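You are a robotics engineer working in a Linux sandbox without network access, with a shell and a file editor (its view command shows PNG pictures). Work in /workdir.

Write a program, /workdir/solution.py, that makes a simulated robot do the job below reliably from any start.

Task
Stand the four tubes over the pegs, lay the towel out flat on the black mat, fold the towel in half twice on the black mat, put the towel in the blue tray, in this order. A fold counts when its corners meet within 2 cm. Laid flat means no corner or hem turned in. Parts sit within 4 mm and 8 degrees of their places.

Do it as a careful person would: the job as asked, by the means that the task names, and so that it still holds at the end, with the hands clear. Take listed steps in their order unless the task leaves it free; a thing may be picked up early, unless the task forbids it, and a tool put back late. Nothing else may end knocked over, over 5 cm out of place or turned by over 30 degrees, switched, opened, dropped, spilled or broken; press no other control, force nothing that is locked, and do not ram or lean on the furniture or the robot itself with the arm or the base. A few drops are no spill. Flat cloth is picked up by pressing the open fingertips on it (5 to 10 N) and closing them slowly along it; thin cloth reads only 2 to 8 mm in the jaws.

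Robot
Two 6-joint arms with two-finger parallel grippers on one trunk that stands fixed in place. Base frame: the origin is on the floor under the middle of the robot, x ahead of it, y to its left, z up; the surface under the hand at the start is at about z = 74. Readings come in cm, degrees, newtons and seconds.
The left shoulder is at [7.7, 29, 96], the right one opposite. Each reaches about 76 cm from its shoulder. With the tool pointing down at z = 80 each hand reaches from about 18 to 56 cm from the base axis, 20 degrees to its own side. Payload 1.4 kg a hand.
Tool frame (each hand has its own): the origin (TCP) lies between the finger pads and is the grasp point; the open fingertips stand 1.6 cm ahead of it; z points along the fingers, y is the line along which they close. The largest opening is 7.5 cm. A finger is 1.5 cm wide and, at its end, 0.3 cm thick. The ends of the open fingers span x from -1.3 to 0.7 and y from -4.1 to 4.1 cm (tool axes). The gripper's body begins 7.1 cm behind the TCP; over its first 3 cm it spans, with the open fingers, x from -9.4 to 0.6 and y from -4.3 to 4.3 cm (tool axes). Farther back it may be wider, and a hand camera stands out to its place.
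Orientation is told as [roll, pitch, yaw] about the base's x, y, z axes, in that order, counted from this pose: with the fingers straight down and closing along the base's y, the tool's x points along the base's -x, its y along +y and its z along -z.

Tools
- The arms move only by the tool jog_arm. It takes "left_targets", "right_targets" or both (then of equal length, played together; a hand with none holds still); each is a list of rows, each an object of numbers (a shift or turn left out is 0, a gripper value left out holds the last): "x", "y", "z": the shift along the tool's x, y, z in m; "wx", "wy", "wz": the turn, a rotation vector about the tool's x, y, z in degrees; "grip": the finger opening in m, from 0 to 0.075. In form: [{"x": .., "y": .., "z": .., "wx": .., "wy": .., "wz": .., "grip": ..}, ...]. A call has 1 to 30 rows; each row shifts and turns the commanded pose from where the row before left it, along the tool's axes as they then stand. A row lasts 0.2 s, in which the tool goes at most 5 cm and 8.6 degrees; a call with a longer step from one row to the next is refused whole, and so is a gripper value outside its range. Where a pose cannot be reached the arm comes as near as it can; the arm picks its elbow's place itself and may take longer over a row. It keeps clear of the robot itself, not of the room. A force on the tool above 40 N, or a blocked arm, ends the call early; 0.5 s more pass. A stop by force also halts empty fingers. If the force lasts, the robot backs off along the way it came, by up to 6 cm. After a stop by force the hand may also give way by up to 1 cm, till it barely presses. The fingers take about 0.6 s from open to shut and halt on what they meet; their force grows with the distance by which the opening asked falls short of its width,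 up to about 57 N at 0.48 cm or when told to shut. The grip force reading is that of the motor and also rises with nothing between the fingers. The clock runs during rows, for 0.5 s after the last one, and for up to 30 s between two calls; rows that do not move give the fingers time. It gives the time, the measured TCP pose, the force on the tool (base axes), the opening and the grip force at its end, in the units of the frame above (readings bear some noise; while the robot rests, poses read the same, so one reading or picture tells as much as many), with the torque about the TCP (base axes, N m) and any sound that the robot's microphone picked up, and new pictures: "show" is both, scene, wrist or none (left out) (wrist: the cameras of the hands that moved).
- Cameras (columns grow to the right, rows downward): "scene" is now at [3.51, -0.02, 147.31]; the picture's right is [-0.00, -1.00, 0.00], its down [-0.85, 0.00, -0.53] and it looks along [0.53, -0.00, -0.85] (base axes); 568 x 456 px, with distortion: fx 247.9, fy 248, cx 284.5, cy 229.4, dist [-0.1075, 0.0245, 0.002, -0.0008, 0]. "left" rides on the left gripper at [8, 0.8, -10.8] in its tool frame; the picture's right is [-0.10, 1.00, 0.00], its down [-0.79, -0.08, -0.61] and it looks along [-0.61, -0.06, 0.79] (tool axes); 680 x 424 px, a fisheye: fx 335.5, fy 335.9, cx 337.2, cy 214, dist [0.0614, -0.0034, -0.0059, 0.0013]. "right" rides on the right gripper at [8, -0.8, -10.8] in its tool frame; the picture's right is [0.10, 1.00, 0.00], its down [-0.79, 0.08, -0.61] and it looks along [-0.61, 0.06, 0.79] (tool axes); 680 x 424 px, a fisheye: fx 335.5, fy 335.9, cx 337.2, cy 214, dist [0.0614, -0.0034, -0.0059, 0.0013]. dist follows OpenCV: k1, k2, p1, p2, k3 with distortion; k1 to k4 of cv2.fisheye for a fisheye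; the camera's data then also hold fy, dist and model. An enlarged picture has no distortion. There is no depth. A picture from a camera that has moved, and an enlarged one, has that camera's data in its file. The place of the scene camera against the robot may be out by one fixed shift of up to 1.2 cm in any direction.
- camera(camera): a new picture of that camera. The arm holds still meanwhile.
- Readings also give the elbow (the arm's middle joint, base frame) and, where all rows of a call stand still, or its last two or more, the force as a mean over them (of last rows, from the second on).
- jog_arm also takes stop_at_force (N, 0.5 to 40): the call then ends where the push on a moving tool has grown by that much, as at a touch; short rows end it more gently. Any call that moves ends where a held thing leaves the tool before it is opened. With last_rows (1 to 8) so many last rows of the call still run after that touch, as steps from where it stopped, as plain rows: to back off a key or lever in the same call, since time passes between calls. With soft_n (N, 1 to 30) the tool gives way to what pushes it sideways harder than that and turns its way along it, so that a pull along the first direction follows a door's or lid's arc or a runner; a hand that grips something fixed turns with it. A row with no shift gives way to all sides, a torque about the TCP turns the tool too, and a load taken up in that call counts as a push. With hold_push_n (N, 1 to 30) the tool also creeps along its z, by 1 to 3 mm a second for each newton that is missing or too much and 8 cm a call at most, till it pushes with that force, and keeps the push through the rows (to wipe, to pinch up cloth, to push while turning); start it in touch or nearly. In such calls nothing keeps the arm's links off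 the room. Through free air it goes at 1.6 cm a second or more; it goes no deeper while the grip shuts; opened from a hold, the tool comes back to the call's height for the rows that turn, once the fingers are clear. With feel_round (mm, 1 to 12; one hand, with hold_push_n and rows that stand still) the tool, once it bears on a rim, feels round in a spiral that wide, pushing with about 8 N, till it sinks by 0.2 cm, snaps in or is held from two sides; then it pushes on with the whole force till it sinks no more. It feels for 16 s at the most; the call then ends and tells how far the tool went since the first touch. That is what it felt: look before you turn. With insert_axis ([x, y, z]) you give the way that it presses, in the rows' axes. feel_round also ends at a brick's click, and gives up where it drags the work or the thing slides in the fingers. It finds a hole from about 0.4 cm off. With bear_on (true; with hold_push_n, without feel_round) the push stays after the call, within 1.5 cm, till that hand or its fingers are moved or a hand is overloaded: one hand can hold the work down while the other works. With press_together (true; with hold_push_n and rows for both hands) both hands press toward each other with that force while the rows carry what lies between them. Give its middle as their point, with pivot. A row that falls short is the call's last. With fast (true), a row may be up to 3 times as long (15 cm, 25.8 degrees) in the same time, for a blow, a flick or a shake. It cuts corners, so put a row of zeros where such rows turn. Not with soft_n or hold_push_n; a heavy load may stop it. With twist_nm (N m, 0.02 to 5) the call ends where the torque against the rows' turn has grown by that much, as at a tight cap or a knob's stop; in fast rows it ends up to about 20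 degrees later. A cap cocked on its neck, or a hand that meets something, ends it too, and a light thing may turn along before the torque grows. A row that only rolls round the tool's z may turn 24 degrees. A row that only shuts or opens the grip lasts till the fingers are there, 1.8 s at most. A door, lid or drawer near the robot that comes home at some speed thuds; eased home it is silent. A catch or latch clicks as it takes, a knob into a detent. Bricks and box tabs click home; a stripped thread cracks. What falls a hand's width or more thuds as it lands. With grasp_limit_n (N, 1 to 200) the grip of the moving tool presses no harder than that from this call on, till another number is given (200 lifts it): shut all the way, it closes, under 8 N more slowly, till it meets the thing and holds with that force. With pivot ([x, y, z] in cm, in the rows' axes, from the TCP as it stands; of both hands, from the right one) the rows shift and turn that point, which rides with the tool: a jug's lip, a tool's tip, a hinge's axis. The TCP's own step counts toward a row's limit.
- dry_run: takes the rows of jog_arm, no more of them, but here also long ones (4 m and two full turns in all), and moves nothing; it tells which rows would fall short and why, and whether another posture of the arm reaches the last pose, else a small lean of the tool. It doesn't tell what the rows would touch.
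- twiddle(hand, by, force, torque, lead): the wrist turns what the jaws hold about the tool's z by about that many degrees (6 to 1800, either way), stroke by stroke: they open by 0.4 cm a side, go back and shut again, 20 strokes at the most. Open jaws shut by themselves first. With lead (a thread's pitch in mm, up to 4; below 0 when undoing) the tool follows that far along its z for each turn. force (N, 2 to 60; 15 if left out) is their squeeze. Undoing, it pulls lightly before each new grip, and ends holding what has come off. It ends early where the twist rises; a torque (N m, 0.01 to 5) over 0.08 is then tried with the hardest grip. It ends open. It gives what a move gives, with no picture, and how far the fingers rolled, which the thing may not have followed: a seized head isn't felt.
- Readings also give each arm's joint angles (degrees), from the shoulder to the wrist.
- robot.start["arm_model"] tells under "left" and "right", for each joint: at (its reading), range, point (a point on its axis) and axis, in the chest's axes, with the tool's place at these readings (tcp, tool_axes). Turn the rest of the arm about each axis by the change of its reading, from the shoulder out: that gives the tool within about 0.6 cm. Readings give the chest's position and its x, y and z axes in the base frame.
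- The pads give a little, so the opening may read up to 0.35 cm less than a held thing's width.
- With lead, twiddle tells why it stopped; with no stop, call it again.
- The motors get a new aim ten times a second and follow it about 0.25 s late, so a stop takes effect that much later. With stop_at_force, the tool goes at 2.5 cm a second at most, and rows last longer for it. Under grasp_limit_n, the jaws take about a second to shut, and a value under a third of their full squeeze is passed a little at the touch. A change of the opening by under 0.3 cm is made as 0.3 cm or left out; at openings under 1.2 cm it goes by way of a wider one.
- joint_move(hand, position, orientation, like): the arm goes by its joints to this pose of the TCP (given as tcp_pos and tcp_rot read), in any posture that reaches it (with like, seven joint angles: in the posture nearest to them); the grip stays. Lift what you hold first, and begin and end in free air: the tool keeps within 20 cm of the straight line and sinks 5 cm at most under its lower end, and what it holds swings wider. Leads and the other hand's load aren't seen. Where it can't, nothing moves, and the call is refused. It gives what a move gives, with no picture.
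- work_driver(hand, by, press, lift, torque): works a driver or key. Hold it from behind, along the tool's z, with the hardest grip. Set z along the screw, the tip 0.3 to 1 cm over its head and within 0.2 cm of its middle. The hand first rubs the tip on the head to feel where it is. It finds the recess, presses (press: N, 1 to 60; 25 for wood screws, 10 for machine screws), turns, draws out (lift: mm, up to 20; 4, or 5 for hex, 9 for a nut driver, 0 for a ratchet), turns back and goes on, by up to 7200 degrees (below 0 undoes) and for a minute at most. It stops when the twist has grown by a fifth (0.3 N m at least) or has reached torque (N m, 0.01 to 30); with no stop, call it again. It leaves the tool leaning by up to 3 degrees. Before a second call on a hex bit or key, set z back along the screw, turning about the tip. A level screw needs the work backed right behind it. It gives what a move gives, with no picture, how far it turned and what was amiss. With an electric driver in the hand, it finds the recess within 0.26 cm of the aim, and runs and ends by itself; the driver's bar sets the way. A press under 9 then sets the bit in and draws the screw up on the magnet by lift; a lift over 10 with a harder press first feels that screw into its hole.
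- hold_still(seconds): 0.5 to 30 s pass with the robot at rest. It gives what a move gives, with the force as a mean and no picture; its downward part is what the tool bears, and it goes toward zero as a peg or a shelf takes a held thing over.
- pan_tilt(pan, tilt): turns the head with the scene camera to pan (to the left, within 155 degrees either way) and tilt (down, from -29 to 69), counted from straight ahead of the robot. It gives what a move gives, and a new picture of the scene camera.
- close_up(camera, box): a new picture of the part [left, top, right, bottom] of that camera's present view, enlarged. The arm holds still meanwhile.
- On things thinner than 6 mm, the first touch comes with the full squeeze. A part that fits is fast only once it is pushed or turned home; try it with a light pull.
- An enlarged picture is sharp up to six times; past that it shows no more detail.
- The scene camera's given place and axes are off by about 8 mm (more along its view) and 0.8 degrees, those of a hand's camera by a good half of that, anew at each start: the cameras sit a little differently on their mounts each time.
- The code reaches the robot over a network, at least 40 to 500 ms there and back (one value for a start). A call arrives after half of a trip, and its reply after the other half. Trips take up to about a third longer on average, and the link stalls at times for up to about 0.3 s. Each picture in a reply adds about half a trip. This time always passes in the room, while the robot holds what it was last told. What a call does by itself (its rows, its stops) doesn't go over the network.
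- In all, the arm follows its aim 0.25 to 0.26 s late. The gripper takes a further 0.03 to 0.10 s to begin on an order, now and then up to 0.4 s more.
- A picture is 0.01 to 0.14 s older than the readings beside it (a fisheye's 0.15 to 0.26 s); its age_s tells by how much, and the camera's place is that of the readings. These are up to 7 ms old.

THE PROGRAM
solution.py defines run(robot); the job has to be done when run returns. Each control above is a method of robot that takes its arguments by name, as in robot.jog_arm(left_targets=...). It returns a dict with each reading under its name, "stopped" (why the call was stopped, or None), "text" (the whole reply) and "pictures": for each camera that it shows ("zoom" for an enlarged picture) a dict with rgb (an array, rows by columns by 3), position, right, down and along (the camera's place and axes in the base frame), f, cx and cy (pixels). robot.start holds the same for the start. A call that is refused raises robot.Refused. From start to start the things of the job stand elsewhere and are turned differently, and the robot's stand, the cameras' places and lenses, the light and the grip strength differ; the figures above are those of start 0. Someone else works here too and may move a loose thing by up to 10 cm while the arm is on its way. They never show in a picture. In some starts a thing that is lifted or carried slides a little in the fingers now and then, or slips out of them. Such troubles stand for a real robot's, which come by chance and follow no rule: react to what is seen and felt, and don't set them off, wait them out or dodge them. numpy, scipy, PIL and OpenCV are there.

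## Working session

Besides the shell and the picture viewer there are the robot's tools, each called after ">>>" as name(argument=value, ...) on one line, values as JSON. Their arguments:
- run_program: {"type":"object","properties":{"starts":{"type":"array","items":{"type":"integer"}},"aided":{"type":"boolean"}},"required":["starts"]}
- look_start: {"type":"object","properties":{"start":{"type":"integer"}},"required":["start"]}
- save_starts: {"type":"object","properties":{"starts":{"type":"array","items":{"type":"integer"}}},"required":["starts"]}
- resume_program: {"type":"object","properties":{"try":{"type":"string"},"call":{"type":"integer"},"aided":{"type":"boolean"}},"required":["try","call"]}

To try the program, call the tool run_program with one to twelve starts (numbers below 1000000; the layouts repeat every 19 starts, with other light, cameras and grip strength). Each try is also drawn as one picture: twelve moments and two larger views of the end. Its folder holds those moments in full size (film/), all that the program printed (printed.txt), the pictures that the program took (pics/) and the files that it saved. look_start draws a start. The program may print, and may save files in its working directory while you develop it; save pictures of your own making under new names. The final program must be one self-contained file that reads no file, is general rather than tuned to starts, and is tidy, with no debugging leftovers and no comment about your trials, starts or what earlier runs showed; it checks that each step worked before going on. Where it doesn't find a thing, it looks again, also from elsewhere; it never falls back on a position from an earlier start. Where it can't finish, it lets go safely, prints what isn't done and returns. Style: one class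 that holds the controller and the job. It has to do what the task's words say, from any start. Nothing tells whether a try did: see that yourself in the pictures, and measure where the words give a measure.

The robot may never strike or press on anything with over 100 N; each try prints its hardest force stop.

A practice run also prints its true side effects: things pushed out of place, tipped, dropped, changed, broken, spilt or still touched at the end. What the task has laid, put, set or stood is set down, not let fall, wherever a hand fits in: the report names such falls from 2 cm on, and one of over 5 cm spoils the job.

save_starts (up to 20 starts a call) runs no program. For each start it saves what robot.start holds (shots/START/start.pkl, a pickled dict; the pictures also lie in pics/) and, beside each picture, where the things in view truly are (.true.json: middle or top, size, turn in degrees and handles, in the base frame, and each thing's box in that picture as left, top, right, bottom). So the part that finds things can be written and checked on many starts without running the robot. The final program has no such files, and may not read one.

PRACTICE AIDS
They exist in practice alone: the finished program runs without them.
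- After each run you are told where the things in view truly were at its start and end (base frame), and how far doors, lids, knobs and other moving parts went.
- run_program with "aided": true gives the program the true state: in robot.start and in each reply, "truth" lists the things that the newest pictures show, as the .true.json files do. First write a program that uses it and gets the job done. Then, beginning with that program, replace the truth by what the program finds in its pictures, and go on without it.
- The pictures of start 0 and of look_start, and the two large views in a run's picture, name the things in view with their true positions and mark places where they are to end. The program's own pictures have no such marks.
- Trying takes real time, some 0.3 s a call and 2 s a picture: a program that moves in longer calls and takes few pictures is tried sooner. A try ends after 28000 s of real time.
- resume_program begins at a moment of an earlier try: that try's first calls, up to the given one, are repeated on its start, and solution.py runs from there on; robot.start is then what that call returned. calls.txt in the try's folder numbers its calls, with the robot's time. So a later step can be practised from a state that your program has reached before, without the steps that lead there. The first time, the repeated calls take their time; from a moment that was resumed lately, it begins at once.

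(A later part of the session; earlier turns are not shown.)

View /workdir/pics/m.png

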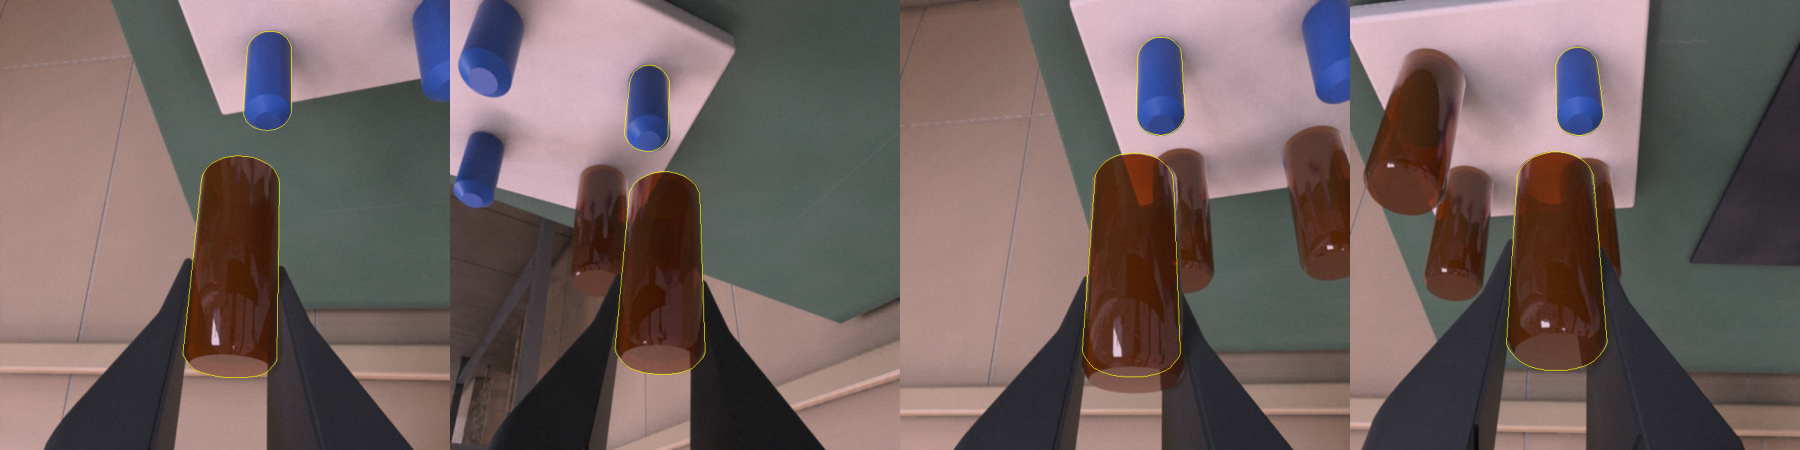

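```bash
cd /workdir; wc -l src/*.py dev/mixin.py; cat src/a_head.py src/b_geom.py src/c_motion.py
```

```text
   98 src/a_head.py
  174 src/b_geom.py
  139 src/c_motion.py
  219 src/d_cam.py
  120 src/e_tubes_see.py
  161 src/f_tubes.py
  119 src/g_cloth_see.py
  291 src/h_cloth.py
   85 dev/mixin.py
 1406 total
"""Stand four tubes over the pegs, spread the towel, fold it twice and put it in the tray.

Lengths are in cm and angles in degrees.  A pose is (position, 3 x 3 axes) of a hand's TCP.
"""
import contextlib
import itertools

import cv2
import numpy as np
from scipy import ndimage
from scipy.optimize import least_squares
from scipy.spatial.transform import Rotation

HANDS = ("left", "right")
OTHER = {"left": "right", "right": "left"}
SIDE = {"left": 1, "right": -1}
AHEAD, LEFT, UP = np.eye(3)
FINGERS_DOWN = np.diag([-1.0, 1.0, -1.0])

# The arm, with the joints in the order: yaw, shoulder, elbow, wrist pitch, wrist side, roll.
ARM_BASE = {"left": np.array([6.0, 30.0, 96.0]), "right": np.array([6.0, -30.0, 96.0])}
SHOULDER, UPPER_ARM, FOREARM, WRIST, HAND = 2.0, 26.4, (24.5, 6.0), 7.4, np.array([4.4, 0, 16.63])
LINKS = (([0, 0, 0], 2, 1, 0), ([SHOULDER, 0, 0], 1, 1, 0), ([0, 0, UPPER_ARM], 1, 1, 90),  # offset, axis, sign, zero
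         ([FOREARM[0], 0, FOREARM[1]], 1, 1, 90), ([0, 0, -WRIST], 0, 1, 0), ([0, 0, 0], 2, -1, 0))
JOINT_LOW = np.array([-140.0, -75.0, 29.0, -88.0, -88.0, -118.0])  # a straighter elbow wobbles
JOINT_HIGH = np.array([140.0, 118.0, 175.0, 88.0, 88.0, 118.0])
FRICTION = np.array([0.35, 1.3, 0.9, 0.75, 0.9, 0.8])  # how far a moving joint trails its aim
SAG = np.array([0.0, 0.2, 0.0, 0.1, 0.0, 0.0])
LAG = np.array([0.0, 0.0, 0.0, 0.7, 0.5, 0.5])  # in rows: the wrist follows later than the arm
STIFFNESS = np.array([80.0, 80.0, 80.0, 10.0, 10.0, 10.0])  # N m / rad
ROW_NAMES, ROW_LIMITS = ("x", "y", "z", "wx", "wy", "wz"), np.array([0.0495, 8.5])
FINGERTIP = np.array([0.0, 0.0, 1.6])
# The robot's shape: balls that hold hand, forearm and upper arm, points on the hand's body and
# camera (both in the tool's axes), and the rounded front edge (x, z, radius) of its plate.
HAND_BALLS = np.array([[0, 0, 0], [-4.4, 0, -9], [8, 0, -10.8], [-4.4, 0, -17]])
BALL_SIZES = np.r_[3.5, 7.7, 3.5, 6.5, [6.0] * 3, 8.0, [3.0] * 7]
HAND_SKIN = np.array([*itertools.product((-9.4, -6, -2.7, 0.6), (-4.3, -1.4, 1.4, 4.3), (-7.1,)),
                      *itertools.product((-9.4, 0.6), (-4.3, -1.4, 1.4, 4.3), (-10, -13)),
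                      *itertools.product((6, 10), (-2.5, 0, 2.5), (-12.6, -9))])
FINGER_SKIN = np.array([[x, side * (3 - z / 4), z] for side in (1, -1) for z in (1.6, -0.5, -2.5, -4.5, -6.5)
                        for x in (0.5, min(z, 0) - 1)])
PLATE_EDGE = (14.1, 82.3, 3.5)
PLATE_TOP = np.array([[15, 15, 86], [15, -15, 86], [7, -15, 86], [7, 15, 86]])
ROOM = 2.0  # what is wanted round the arm
# What the hand hides of its own camera's picture, and how unsure the calibrated figures are.
OWN_HAND = np.array([[60, 424], [85, 310], [165, 200], [235, 148], [280, 148], [275, 315],
                     [395, 315], [395, 148], [450, 148], [520, 200], [600, 310], [620, 424]])
ARM_DOUBT = np.r_[2, 2, 2, 3, 3, 3, 0.5, 0.5, 1.2, 1.2, 1.2, 0.3, 0.3, 0.3, 0.3, 0.3, 0.5, 0.4, 0.4, 0.4]
SCENE_DOUBT = np.r_[1.0, 1.0, 1.2, 0.8, 0.8, 0.8]
# Postures over the mat for calibrating: ahead, outward, height; heading inward, lean, tip inward.
CALIBRATION = ((-19, 18, 20, -20, 10, 30), (-7, 12, 11, -20, -30, 10), (-5, 1, 11, -30, -20, 10),
               (-8, 6, 11, -50, 20, 30), (6, 7, 11, 0, 20, 0), (-16, -2, 20, 30, 10, 0),
               (3, 17, 14, 110, 20, -10), (-17, 16, 14, 70, -20, -10))

TABLE_Z, MAT_Z = 74.0, 74.3
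BASE_Z = 75.45  # of the drainer
TUBE = np.array([[0, 1.33], [6.25, 1.33], [6.5, 1.13]])  # rings: height, radius
PEG = np.array([[0, 0.85], [3.2, 0.85], [3.6, 0.45]])
PEG_SPACING = 6.0
PEG_BIAS = 0.2  # how much farther off than the held tube a peg seems to the hand's camera
CELL = 0.1  # of plan views
GREY = 60.0  # pictures are balanced so that dark grey has this value
TOWEL = (33.5, 25.5)  # length and width
HEM = (1.1, 3.6)  # how far the outermost red stripes may be from the towel's edges
FLING = 14.0  # cm a row: so fast that the cloth's free edge trails behind
PASSES = 14  # how often the towel may be laid anew
# The arch of a fold: the part of the way, the height as a share of the way, the part of the last tilt.
FOLD = ((0.1, 0.15, -0.3), (0.3, 0.34, 0), (0.5, 0.41, 0.35), (0.75, 0.28, 0.85), (0.95, 0.13, 1), (1, 0, 1))


class Unfinished(Exception):
    """A step could not be done."""


class Blocked(Unfinished):
    """A hand met something, or lost what it held."""


class Job:
    """The controller and the job."""

    def __init__(self, robot):
        self.robot = robot
        self.now = dict(robot.start)
        self.arm_error = {hand: np.zeros(len(ARM_DOUBT)) for hand in HANDS}
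        self.scene_error = np.zeros(6)
        self.gains = {}
        self.sightings = []
        self.mat = None  # x, y, yaw, half depth, half width
        self.wall = np.inf  # its y
        self.obstacles = []  # upright cylinders: x, y, radius, top
        self.sent, self.goal, self.lead = {}, {}, {}
        self.tube = None  # foot and axis, in the tool's axes, of the tube that is held
        self.tabs = {}  # how the cloth lies in each hand that holds it
        self.dice = np.random.default_rng(0)  # so that a step is not tried twice in the very same way
        turns = np.stack(self.every(*[np.arange(-96, 97, 12)] * 3), -1)
        self.nudges = Rotation.from_rotvec(turns[self.length(turns) < 100], degrees=True).as_matrix()

    # ------------------------------------------------------------------ geometry

    @staticmethod
    def turn(vector):
        """Rotation matrix of a rotation vector."""
        return cv2.Rodrigues(np.radians(np.asarray(vector, float)))[0]

    @staticmethod
    def turn_between(a, b):
        """Rotation vector, in the axes a, that leads from the axes a to the axes b."""
        return Rotation.from_matrix(np.swapaxes(a, -1, -2) @ b).as_rotvec(degrees=True)

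    @staticmethod
    def angle_between(a, b):
        return np.degrees(np.arccos(np.clip(((a * b).sum((-2, -1)) - 1) / 2, -1, 1)))

    @staticmethod
    def about(axis, angle):
        """Rotation matrices for angles about the x, y or z axis (0, 1 or 2)."""
        c, s = np.cos(np.radians(angle)), np.sin(np.radians(angle))
        i, j = (axis + 1) % 3, (axis + 2) % 3
        m = np.zeros(np.shape(angle) + (3, 3))
        m[..., axis, axis], m[..., i, i], m[..., j, j], m[..., j, i], m[..., i, j] = 1, c, c, s, -s
        return m

    @staticmethod
    def length(v):
        return np.linalg.norm(v, axis=-1)

    def unit(self, v):
        return np.asarray(v, float) / (self.length(v)[..., None] + 1e-12)

    @staticmethod
    def heading(v):
        return np.degrees(np.arctan2(v[..., 1], v[..., 0]))

    def level(self, heading):
        """Level unit vector with this heading."""
        return self.about(2, heading)[..., 0]

    @staticmethod
    def every(*ranges):
        """All combinations of the values, as one flat array for each range."""
        return [values.ravel() for values in np.meshgrid(*ranges, indexing="ij")]

    def axes(self, heading=0.0, lean=0.0, side=0.0):
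        """Tool axes: the fingers lean from straight down toward the heading, then to its left."""
        return self.about(2, heading) @ self.about(1, np.negative(lean)) @ self.about(0, side) @ FINGERS_DOWN

    def chain(self, hand, q):
        """Nominal pose at the joint angles q, and each joint's point and axis."""
        p, frame, points, spins = ARM_BASE[hand] + 0 * q[..., :3], np.eye(3), [], []
        for joint, (offset, axis, sign, zero) in enumerate(LINKS):
            p = p + frame @ offset
            frame = frame @ self.about(axis, sign * (q[..., joint] - zero))
            points.append(p)
            spins.append(sign * frame[..., axis])
        frame = frame @ FINGERS_DOWN
        return (p + frame @ HAND, frame), np.stack(points, -2), np.stack(spins, -2)

    def solve(self, hand, pose):
        """Nominal joint angles for a pose; out of reach the elbow comes out under its limit."""
        p, frame = pose
        wrist = p - frame @ HAND - ARM_BASE[hand]
        yaw = self.heading(wrist)
        frame = self.about(2, -yaw) @ frame
        side, pitch = np.arcsin(np.clip(frame[..., 1, 2], -1, 1)), np.arctan2(frame[..., 0, 2], -frame[..., 2, 2])
        roll = np.arctan2(frame[..., 1, 0], frame[..., 1, 1])
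        r = self.length(wrist[..., :2]) - SHOULDER - WRIST * np.sin(pitch)
        h = wrist[..., 2] + WRIST * np.cos(pitch)
        fore = np.hypot(*FOREARM)
        c = (r * r + h * h - UPPER_ARM ** 2 - fore ** 2) / (2 * UPPER_ARM * fore)
        crook = np.arctan2(FOREARM[1], FOREARM[0])
        straightest = np.cos(np.radians(JOINT_LOW[2]) - crook)
        bend = np.arccos(np.clip(c, -1, straightest))
        shoulder = np.arctan2(r, h) - np.arctan2(fore * np.sin(bend), UPPER_ARM + fore * np.cos(bend))
        shoulder, elbow, pitch, side, roll = np.degrees([shoulder, bend + crook, pitch, side, roll])
        beyond = 40 * np.maximum(c - straightest, 0)
        return np.stack([yaw, shoulder, elbow - beyond, 180 - pitch - shoulder - elbow, side, roll], -1)

    @staticmethod
    def joint_errors(q, error):
        """True less read joint angles: fixed offsets, and the bending under the arm's weight."""
        upper, fore = np.sin(np.radians(q[..., 1:2])), np.sin(np.radians(q[..., 1:2] + q[..., 2:3] - 14))
        return error[:6] + error[6] * (upper + fore) * np.eye(6)[1] + error[7] * fore * np.eye(6)[2]

    def true_pose(self, hand, q, error=None):
        """Where the hand really is when its joints read q."""
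        error = self.arm_error[hand] if error is None else error
        p, frame = self.chain(hand, q + self.joint_errors(q, error))[0]
        tilt = self.turn(error[11:14])
        return ARM_BASE[hand] + error[8:11] + (p - ARM_BASE[hand]) @ tilt.T, tilt @ frame

    def joints_for(self, hand, pose):
        """The joint readings at which the hand really has this pose."""
        error = self.arm_error[hand]
        tilt = self.turn(error[11:14])
        q = self.solve(hand, (ARM_BASE[hand] + (pose[0] - ARM_BASE[hand] - error[8:11]) @ tilt, tilt.T @ pose[1]))
        return q - self.joint_errors(q, error)

    def joints(self, hand):
        q = np.delete(np.array(self.now[hand + "_joint angles"], float), 2) - [0, 0, 0, 0, 90, 0]
        return q * ([-1, 1, 1, 1, 1, -1] if hand == "left" else [1, 1, 1, 1, -1, 1])

    def pose(self, hand):
        return self.true_pose(hand, self.joints(hand))

    def aim(self, hand):
        """The pose that the hand was last sent to."""
        return self.true_pose(hand, self.goal[hand])

    @staticmethod
    def at_tip(tip, frame):
        """The pose that puts the fingertips at a point."""
        return np.asarray(tip, float) - frame @ FINGERTIP, frame

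    def tip(self, hand):
        p, frame = self.pose(hand)
        return p + frame @ FINGERTIP

    def bearing(self, hand, point):
        return self.heading(point - ARM_BASE[hand])

    # ------------------------------------------------------------- room to move

    @staticmethod
    def carried(pose, points):
        """Where points that are given in the tool's axes lie at a pose."""
        return pose[0][..., None, :] + points @ np.swapaxes(pose[1], -1, -2)

    def balls(self, hand, q):
        """The middles of the balls (BALL_SIZES) that hold the hand, the forearm and the upper arm."""
        pose, points, _ = self.chain(hand, q)
        shoulder, elbow, wrist = np.moveaxis(points[..., 1:4, :], -2, 0)
        return np.concatenate([self.carried(pose, HAND_BALLS), np.linspace(wrist, elbow, 4, axis=-2),
                               np.linspace(elbow, shoulder, 7, axis=-2)], -2)

    def gap(self, balls, others, sizes=BALL_SIZES, other_sizes=BALL_SIZES):
        between = self.length(balls[..., :, None, :] - others[..., None, :, :])
        return (between - sizes[:, None] - other_sizes).min((-2, -1))

    def room(self, hand, pose, other=None):
        """How far, in cm, the arm at poses stays from its limits, the robot, the wall and what is on the table.

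        other is the pose of the other hand, where that one matters.
        """
        q = self.joints_for(hand, pose)
        balls, skin = self.balls(hand, q), self.carried(pose, HAND_SKIN)
        plate = np.hypot(np.maximum(balls[..., :4, 0] - PLATE_EDGE[0], 0), balls[..., :4, 2] - PLATE_EDGE[1])
        rooms = [np.minimum(q - JOINT_LOW, JOINT_HIGH - q).min(-1) / 3,
                 (plate - PLATE_EDGE[2] - BALL_SIZES[:4]).min(-1),
                 self.gap(balls[..., :4, :], balls[..., 8:, :], BALL_SIZES[:4], BALL_SIZES[8:]),
                 (self.wall - balls[..., 1] - BALL_SIZES).min(-1),
                 skin[..., 2].min(-1) - TABLE_Z]
        skin = np.concatenate([skin, self.carried(pose, FINGER_SKIN)], -2)
        for x, y, radius, top in self.obstacles:
            apart = np.maximum(self.length(skin[..., :2] - [x, y]) - radius, skin[..., 2] - top).min(-1)
            rooms.append(np.where(self.length(pose[0][..., :2] - [x, y]) < 1.5, np.inf, apart))  # between the fingers
        if other is not None:
            rooms.append(self.gap(balls, self.balls(OTHER[hand], self.joints_for(OTHER[hand], other))))
        return np.min(rooms, axis=0)

    def best(self, hand, tips, frames, cost, other=None):
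        """The number of the cheapest of the axes with room at all its fingertip points, and that room."""
        room = np.min([self.room(hand, self.at_tip(tip, frames), other) for tip in tips], axis=0)
        number = np.argmin(cost + 40 * np.maximum(ROOM - room, 0))
        return number, room[number]

    def easy(self, hand, tip, frame, before, other=None):
        """The fingertips at a point, with axes that have room and are near to the given ones and to those before."""
        frames = frame @ self.nudges
        cost = self.angle_between(frame, frames) + 0.5 * self.angle_between(before, frames)
        return self.at_tip(tip, frames[self.best(hand, [tip], frames, cost, other)[0]])

    # -------------------------------------------------------------------- motion

    def call(self, tool, **arguments):
        reply = getattr(self.robot, tool)(**arguments)
        self.now.update(reply)
        return reply

    def swing(self, hand, q):
        """Go to joint angles by the robot's own joint move, which also tells what it aims at; True if it got there."""
        p, frame = self.chain(hand, q)[0]
        angles = Rotation.from_matrix(frame @ FINGERS_DOWN).as_euler("xyz", degrees=True)
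        try:
            there = not self.call("joint_move", hand=hand, position=p.tolist(), orientation=angles.tolist())["stopped"]
        except self.robot.Refused:
            there = False
        self.sent[hand] = q if there else self.joints(hand)
        return there

    def take_over(self, hand, q):
        """Start afresh from joint angles."""
        self.swing(hand, q)
        self.goal[hand], self.lead[hand] = self.sent[hand], np.zeros(6)

    def send(self, aims, grips=None, fast=False):
        """Play joint aims (hand: list) and openings (hand: one number, or one for each of the first aims)."""
        path, firsts = [dict(self.sent)], []
        for aim in zip(*aims.values()):
            for parts in itertools.count(1):
                steps = {hand: np.linspace(path[-1][hand], q, parts + 1) for hand, q in zip(aims, aim)}
                if all(np.all(self.length(self.rows(hand, steps[hand]).reshape(-1, 2, 3)) < ROW_LIMITS * (3 if fast else 1))
                       for hand in aims):
                    break
            firsts.append(len(path) - 1)
            path += [{hand: steps[hand][i + 1] for hand in aims} for i in range(parts)]
        rows = {hand: [dict(zip(ROW_NAMES, row)) for row in self.rows(hand, np.array([q[hand] for q in path])).tolist()]
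                for hand in aims}
        for hand, openings in (grips or {}).items():
            for first, opening in zip(firsts, np.atleast_1d(openings)):
                rows[hand][first]["grip"] = float(opening) / 100
        for first in range(0, len(path) - 1, 30):
            reply = self.call("jog_arm", fast=fast, **{hand + "_targets": rows[hand][first:first + 30] for hand in aims})
            self.sent.update(path[:first + 31][-1])
            short = [hand for hand in aims if hand + " hand out of reach" in reply["text"]]
            if reply["stopped"] or not all(self.swing(hand, self.sent[hand]) for hand in short):
                for hand in aims:
                    self.take_over(hand, self.joints(hand))
                raise Blocked(reply["stopped"] or "a pose was out of reach")

    def rows(self, hand, path):
        """The rows of jog_arm that lead along a path of joint angles."""
        p, frames = self.chain(hand, path)[0]
        shifts = np.einsum("nij,ni->nj", frames[:-1], np.diff(p, axis=0)) / 100
        return np.c_[shifts, self.turn_between(frames[:-1], frames[1:])]

    def follow(self, paths, grips=None, fast=False, press=0.0):
        """Follow paths of joint angles, each joint's aim leading it by its friction and its lag.

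        press is the force (N) with which the fingertips are to bear down meanwhile.
        """
        aims = {hand: [] for hand in paths}
        for hand, path in paths.items():
            for q in np.clip([*path, path[-1]], JOINT_LOW + 1, JOINT_HIGH - 1):
                change, self.goal[hand] = q - self.goal[hand], q
                self.lead[hand] = np.clip(self.lead[hand] + 6 * change, -FRICTION, FRICTION)
                (p, frame), points, spins = self.chain(hand, q)
                torque = np.cross(spins, p + frame @ FINGERTIP - points) @ UP * -press / 100
                ahead = self.lead[hand] + np.clip(LAG * change, -6, 6) + np.degrees(torque / STIFFNESS)
                aims[hand].append(np.clip(q + ahead - SAG, JOINT_LOW, JOINT_HIGH))
        self.send(aims, grips, fast)

    def line(self, a, b, count):
        turn = self.turn_between(a[1], b[1])
        return [(a[0] + (b[0] - a[0]) * s, a[1] @ self.turn(turn * s))
                for s in np.arange(1, count + 1) / count]

    def glide(self, ways, step=3.5, grips=None):
        """Move hands together in straight lines through their lists of poses."""
        at = {hand: self.aim(hand) for hand in ways}
        paths = {hand: [] for hand in ways}
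        for poses in zip(*ways.values()):
            to = dict(zip(ways, poses))
            count = 1 + int(max(max(self.length(to[hand][0] - at[hand][0]) / step,
                                    self.angle_between(at[hand][1], to[hand][1]) / max(7.5, 1.7 * step)) for hand in ways))
            for hand in ways:
                paths[hand] += [self.joints_for(hand, pose) for pose in self.line(at[hand], to[hand], count)]
            at = to
        self.follow(paths, grips, fast=step > 5)

    def move(self, hand, *poses, step=3.5, grip=None):
        self.glide({hand: poses}, step, None if grip is None else {hand: grip})

    def sweep(self, poses, grip=None):
        """Move hands (hand: pose) through free air, evenly in their joints, in an arch if need be."""
        ends = {hand: np.array([self.goal[hand], self.joints_for(hand, pose)]) for hand, pose in poses.items()}
        count = max(int(np.ptp(ends[hand], axis=0).max() / 15) + 2 for hand in ends)
        arch = np.sin(np.linspace(0, np.pi, count + 1))[:, None] * UP
        paths = {}
        for hand in ends:
            p, frame = self.true_pose(hand, np.linspace(*ends[hand], count + 1))
            p[:, 2] = np.maximum(p[:, 2], np.linspace(p[0, 2], p[-1, 2], count + 1))
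            ways = (p + np.arange(0, 13, 3)[:, None, None] * arch, frame)
            room = np.minimum(self.room(hand, (ways[0], np.broadcast_to(frame, (5, *frame.shape)))), ROOM)
            paths[hand] = self.joints_for(hand, (ways[0][np.argmax(room.sum(1).round(1))], frame))[1:]
        self.follow(paths, None if grip is None else dict.fromkeys(paths, grip))

    def settle(self, *hands, within=0.2, tries=4):
        """Nudge the joints that friction has left short, till the hands are where they were sent."""
        for _ in range(tries):
            aims = {}
            for hand in hands:
                (p, frame), (goal, goal_frame) = self.pose(hand), self.aim(hand)
                if max(np.linalg.norm(p - goal), np.linalg.norm(self.turn_between(frame, goal_frame)) / 6) < within:
                    continue
                short, lead = self.goal[hand] - self.joints(hand), self.lead[hand]
                pushing = short * lead > 0
                nudged = np.where(pushing, np.sign(short) * np.maximum(np.abs(lead + short), 0.8 * FRICTION),
                                  0.8 * FRICTION * np.sign(short))
                self.lead[hand] = np.clip(np.where(np.abs(short) > within / 2, nudged, lead),
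                                          -2.5 * FRICTION, 2.5 * FRICTION)
                aims[hand] = [np.clip(self.goal[hand] + self.lead[hand] - SAG, JOINT_LOW, JOINT_HIGH)]
            if not aims:
                return
            self.send(aims)

    def grip(self, openings):
        """Open or shut fingers (hand: opening) while the hands stand."""
        self.send({hand: [self.sent[hand]] for hand in openings}, openings)

    def squeeze(self, hands, force):
        """Limit how hard, and so how fast, the fingers shut."""
        for hand in hands:
            self.call("jog_arm", grasp_limit_n=force, **{hand + "_targets": [{"x": 0}]})

    def parked(self, hand):
        return ARM_BASE[hand] + [13.5, -1 if hand == "left" else -5, 0], self.axes(-15 if hand == "left" else -5)

    def park(self, *hands):
        self.sweep({hand: self.parked(hand) for hand in hands})
```

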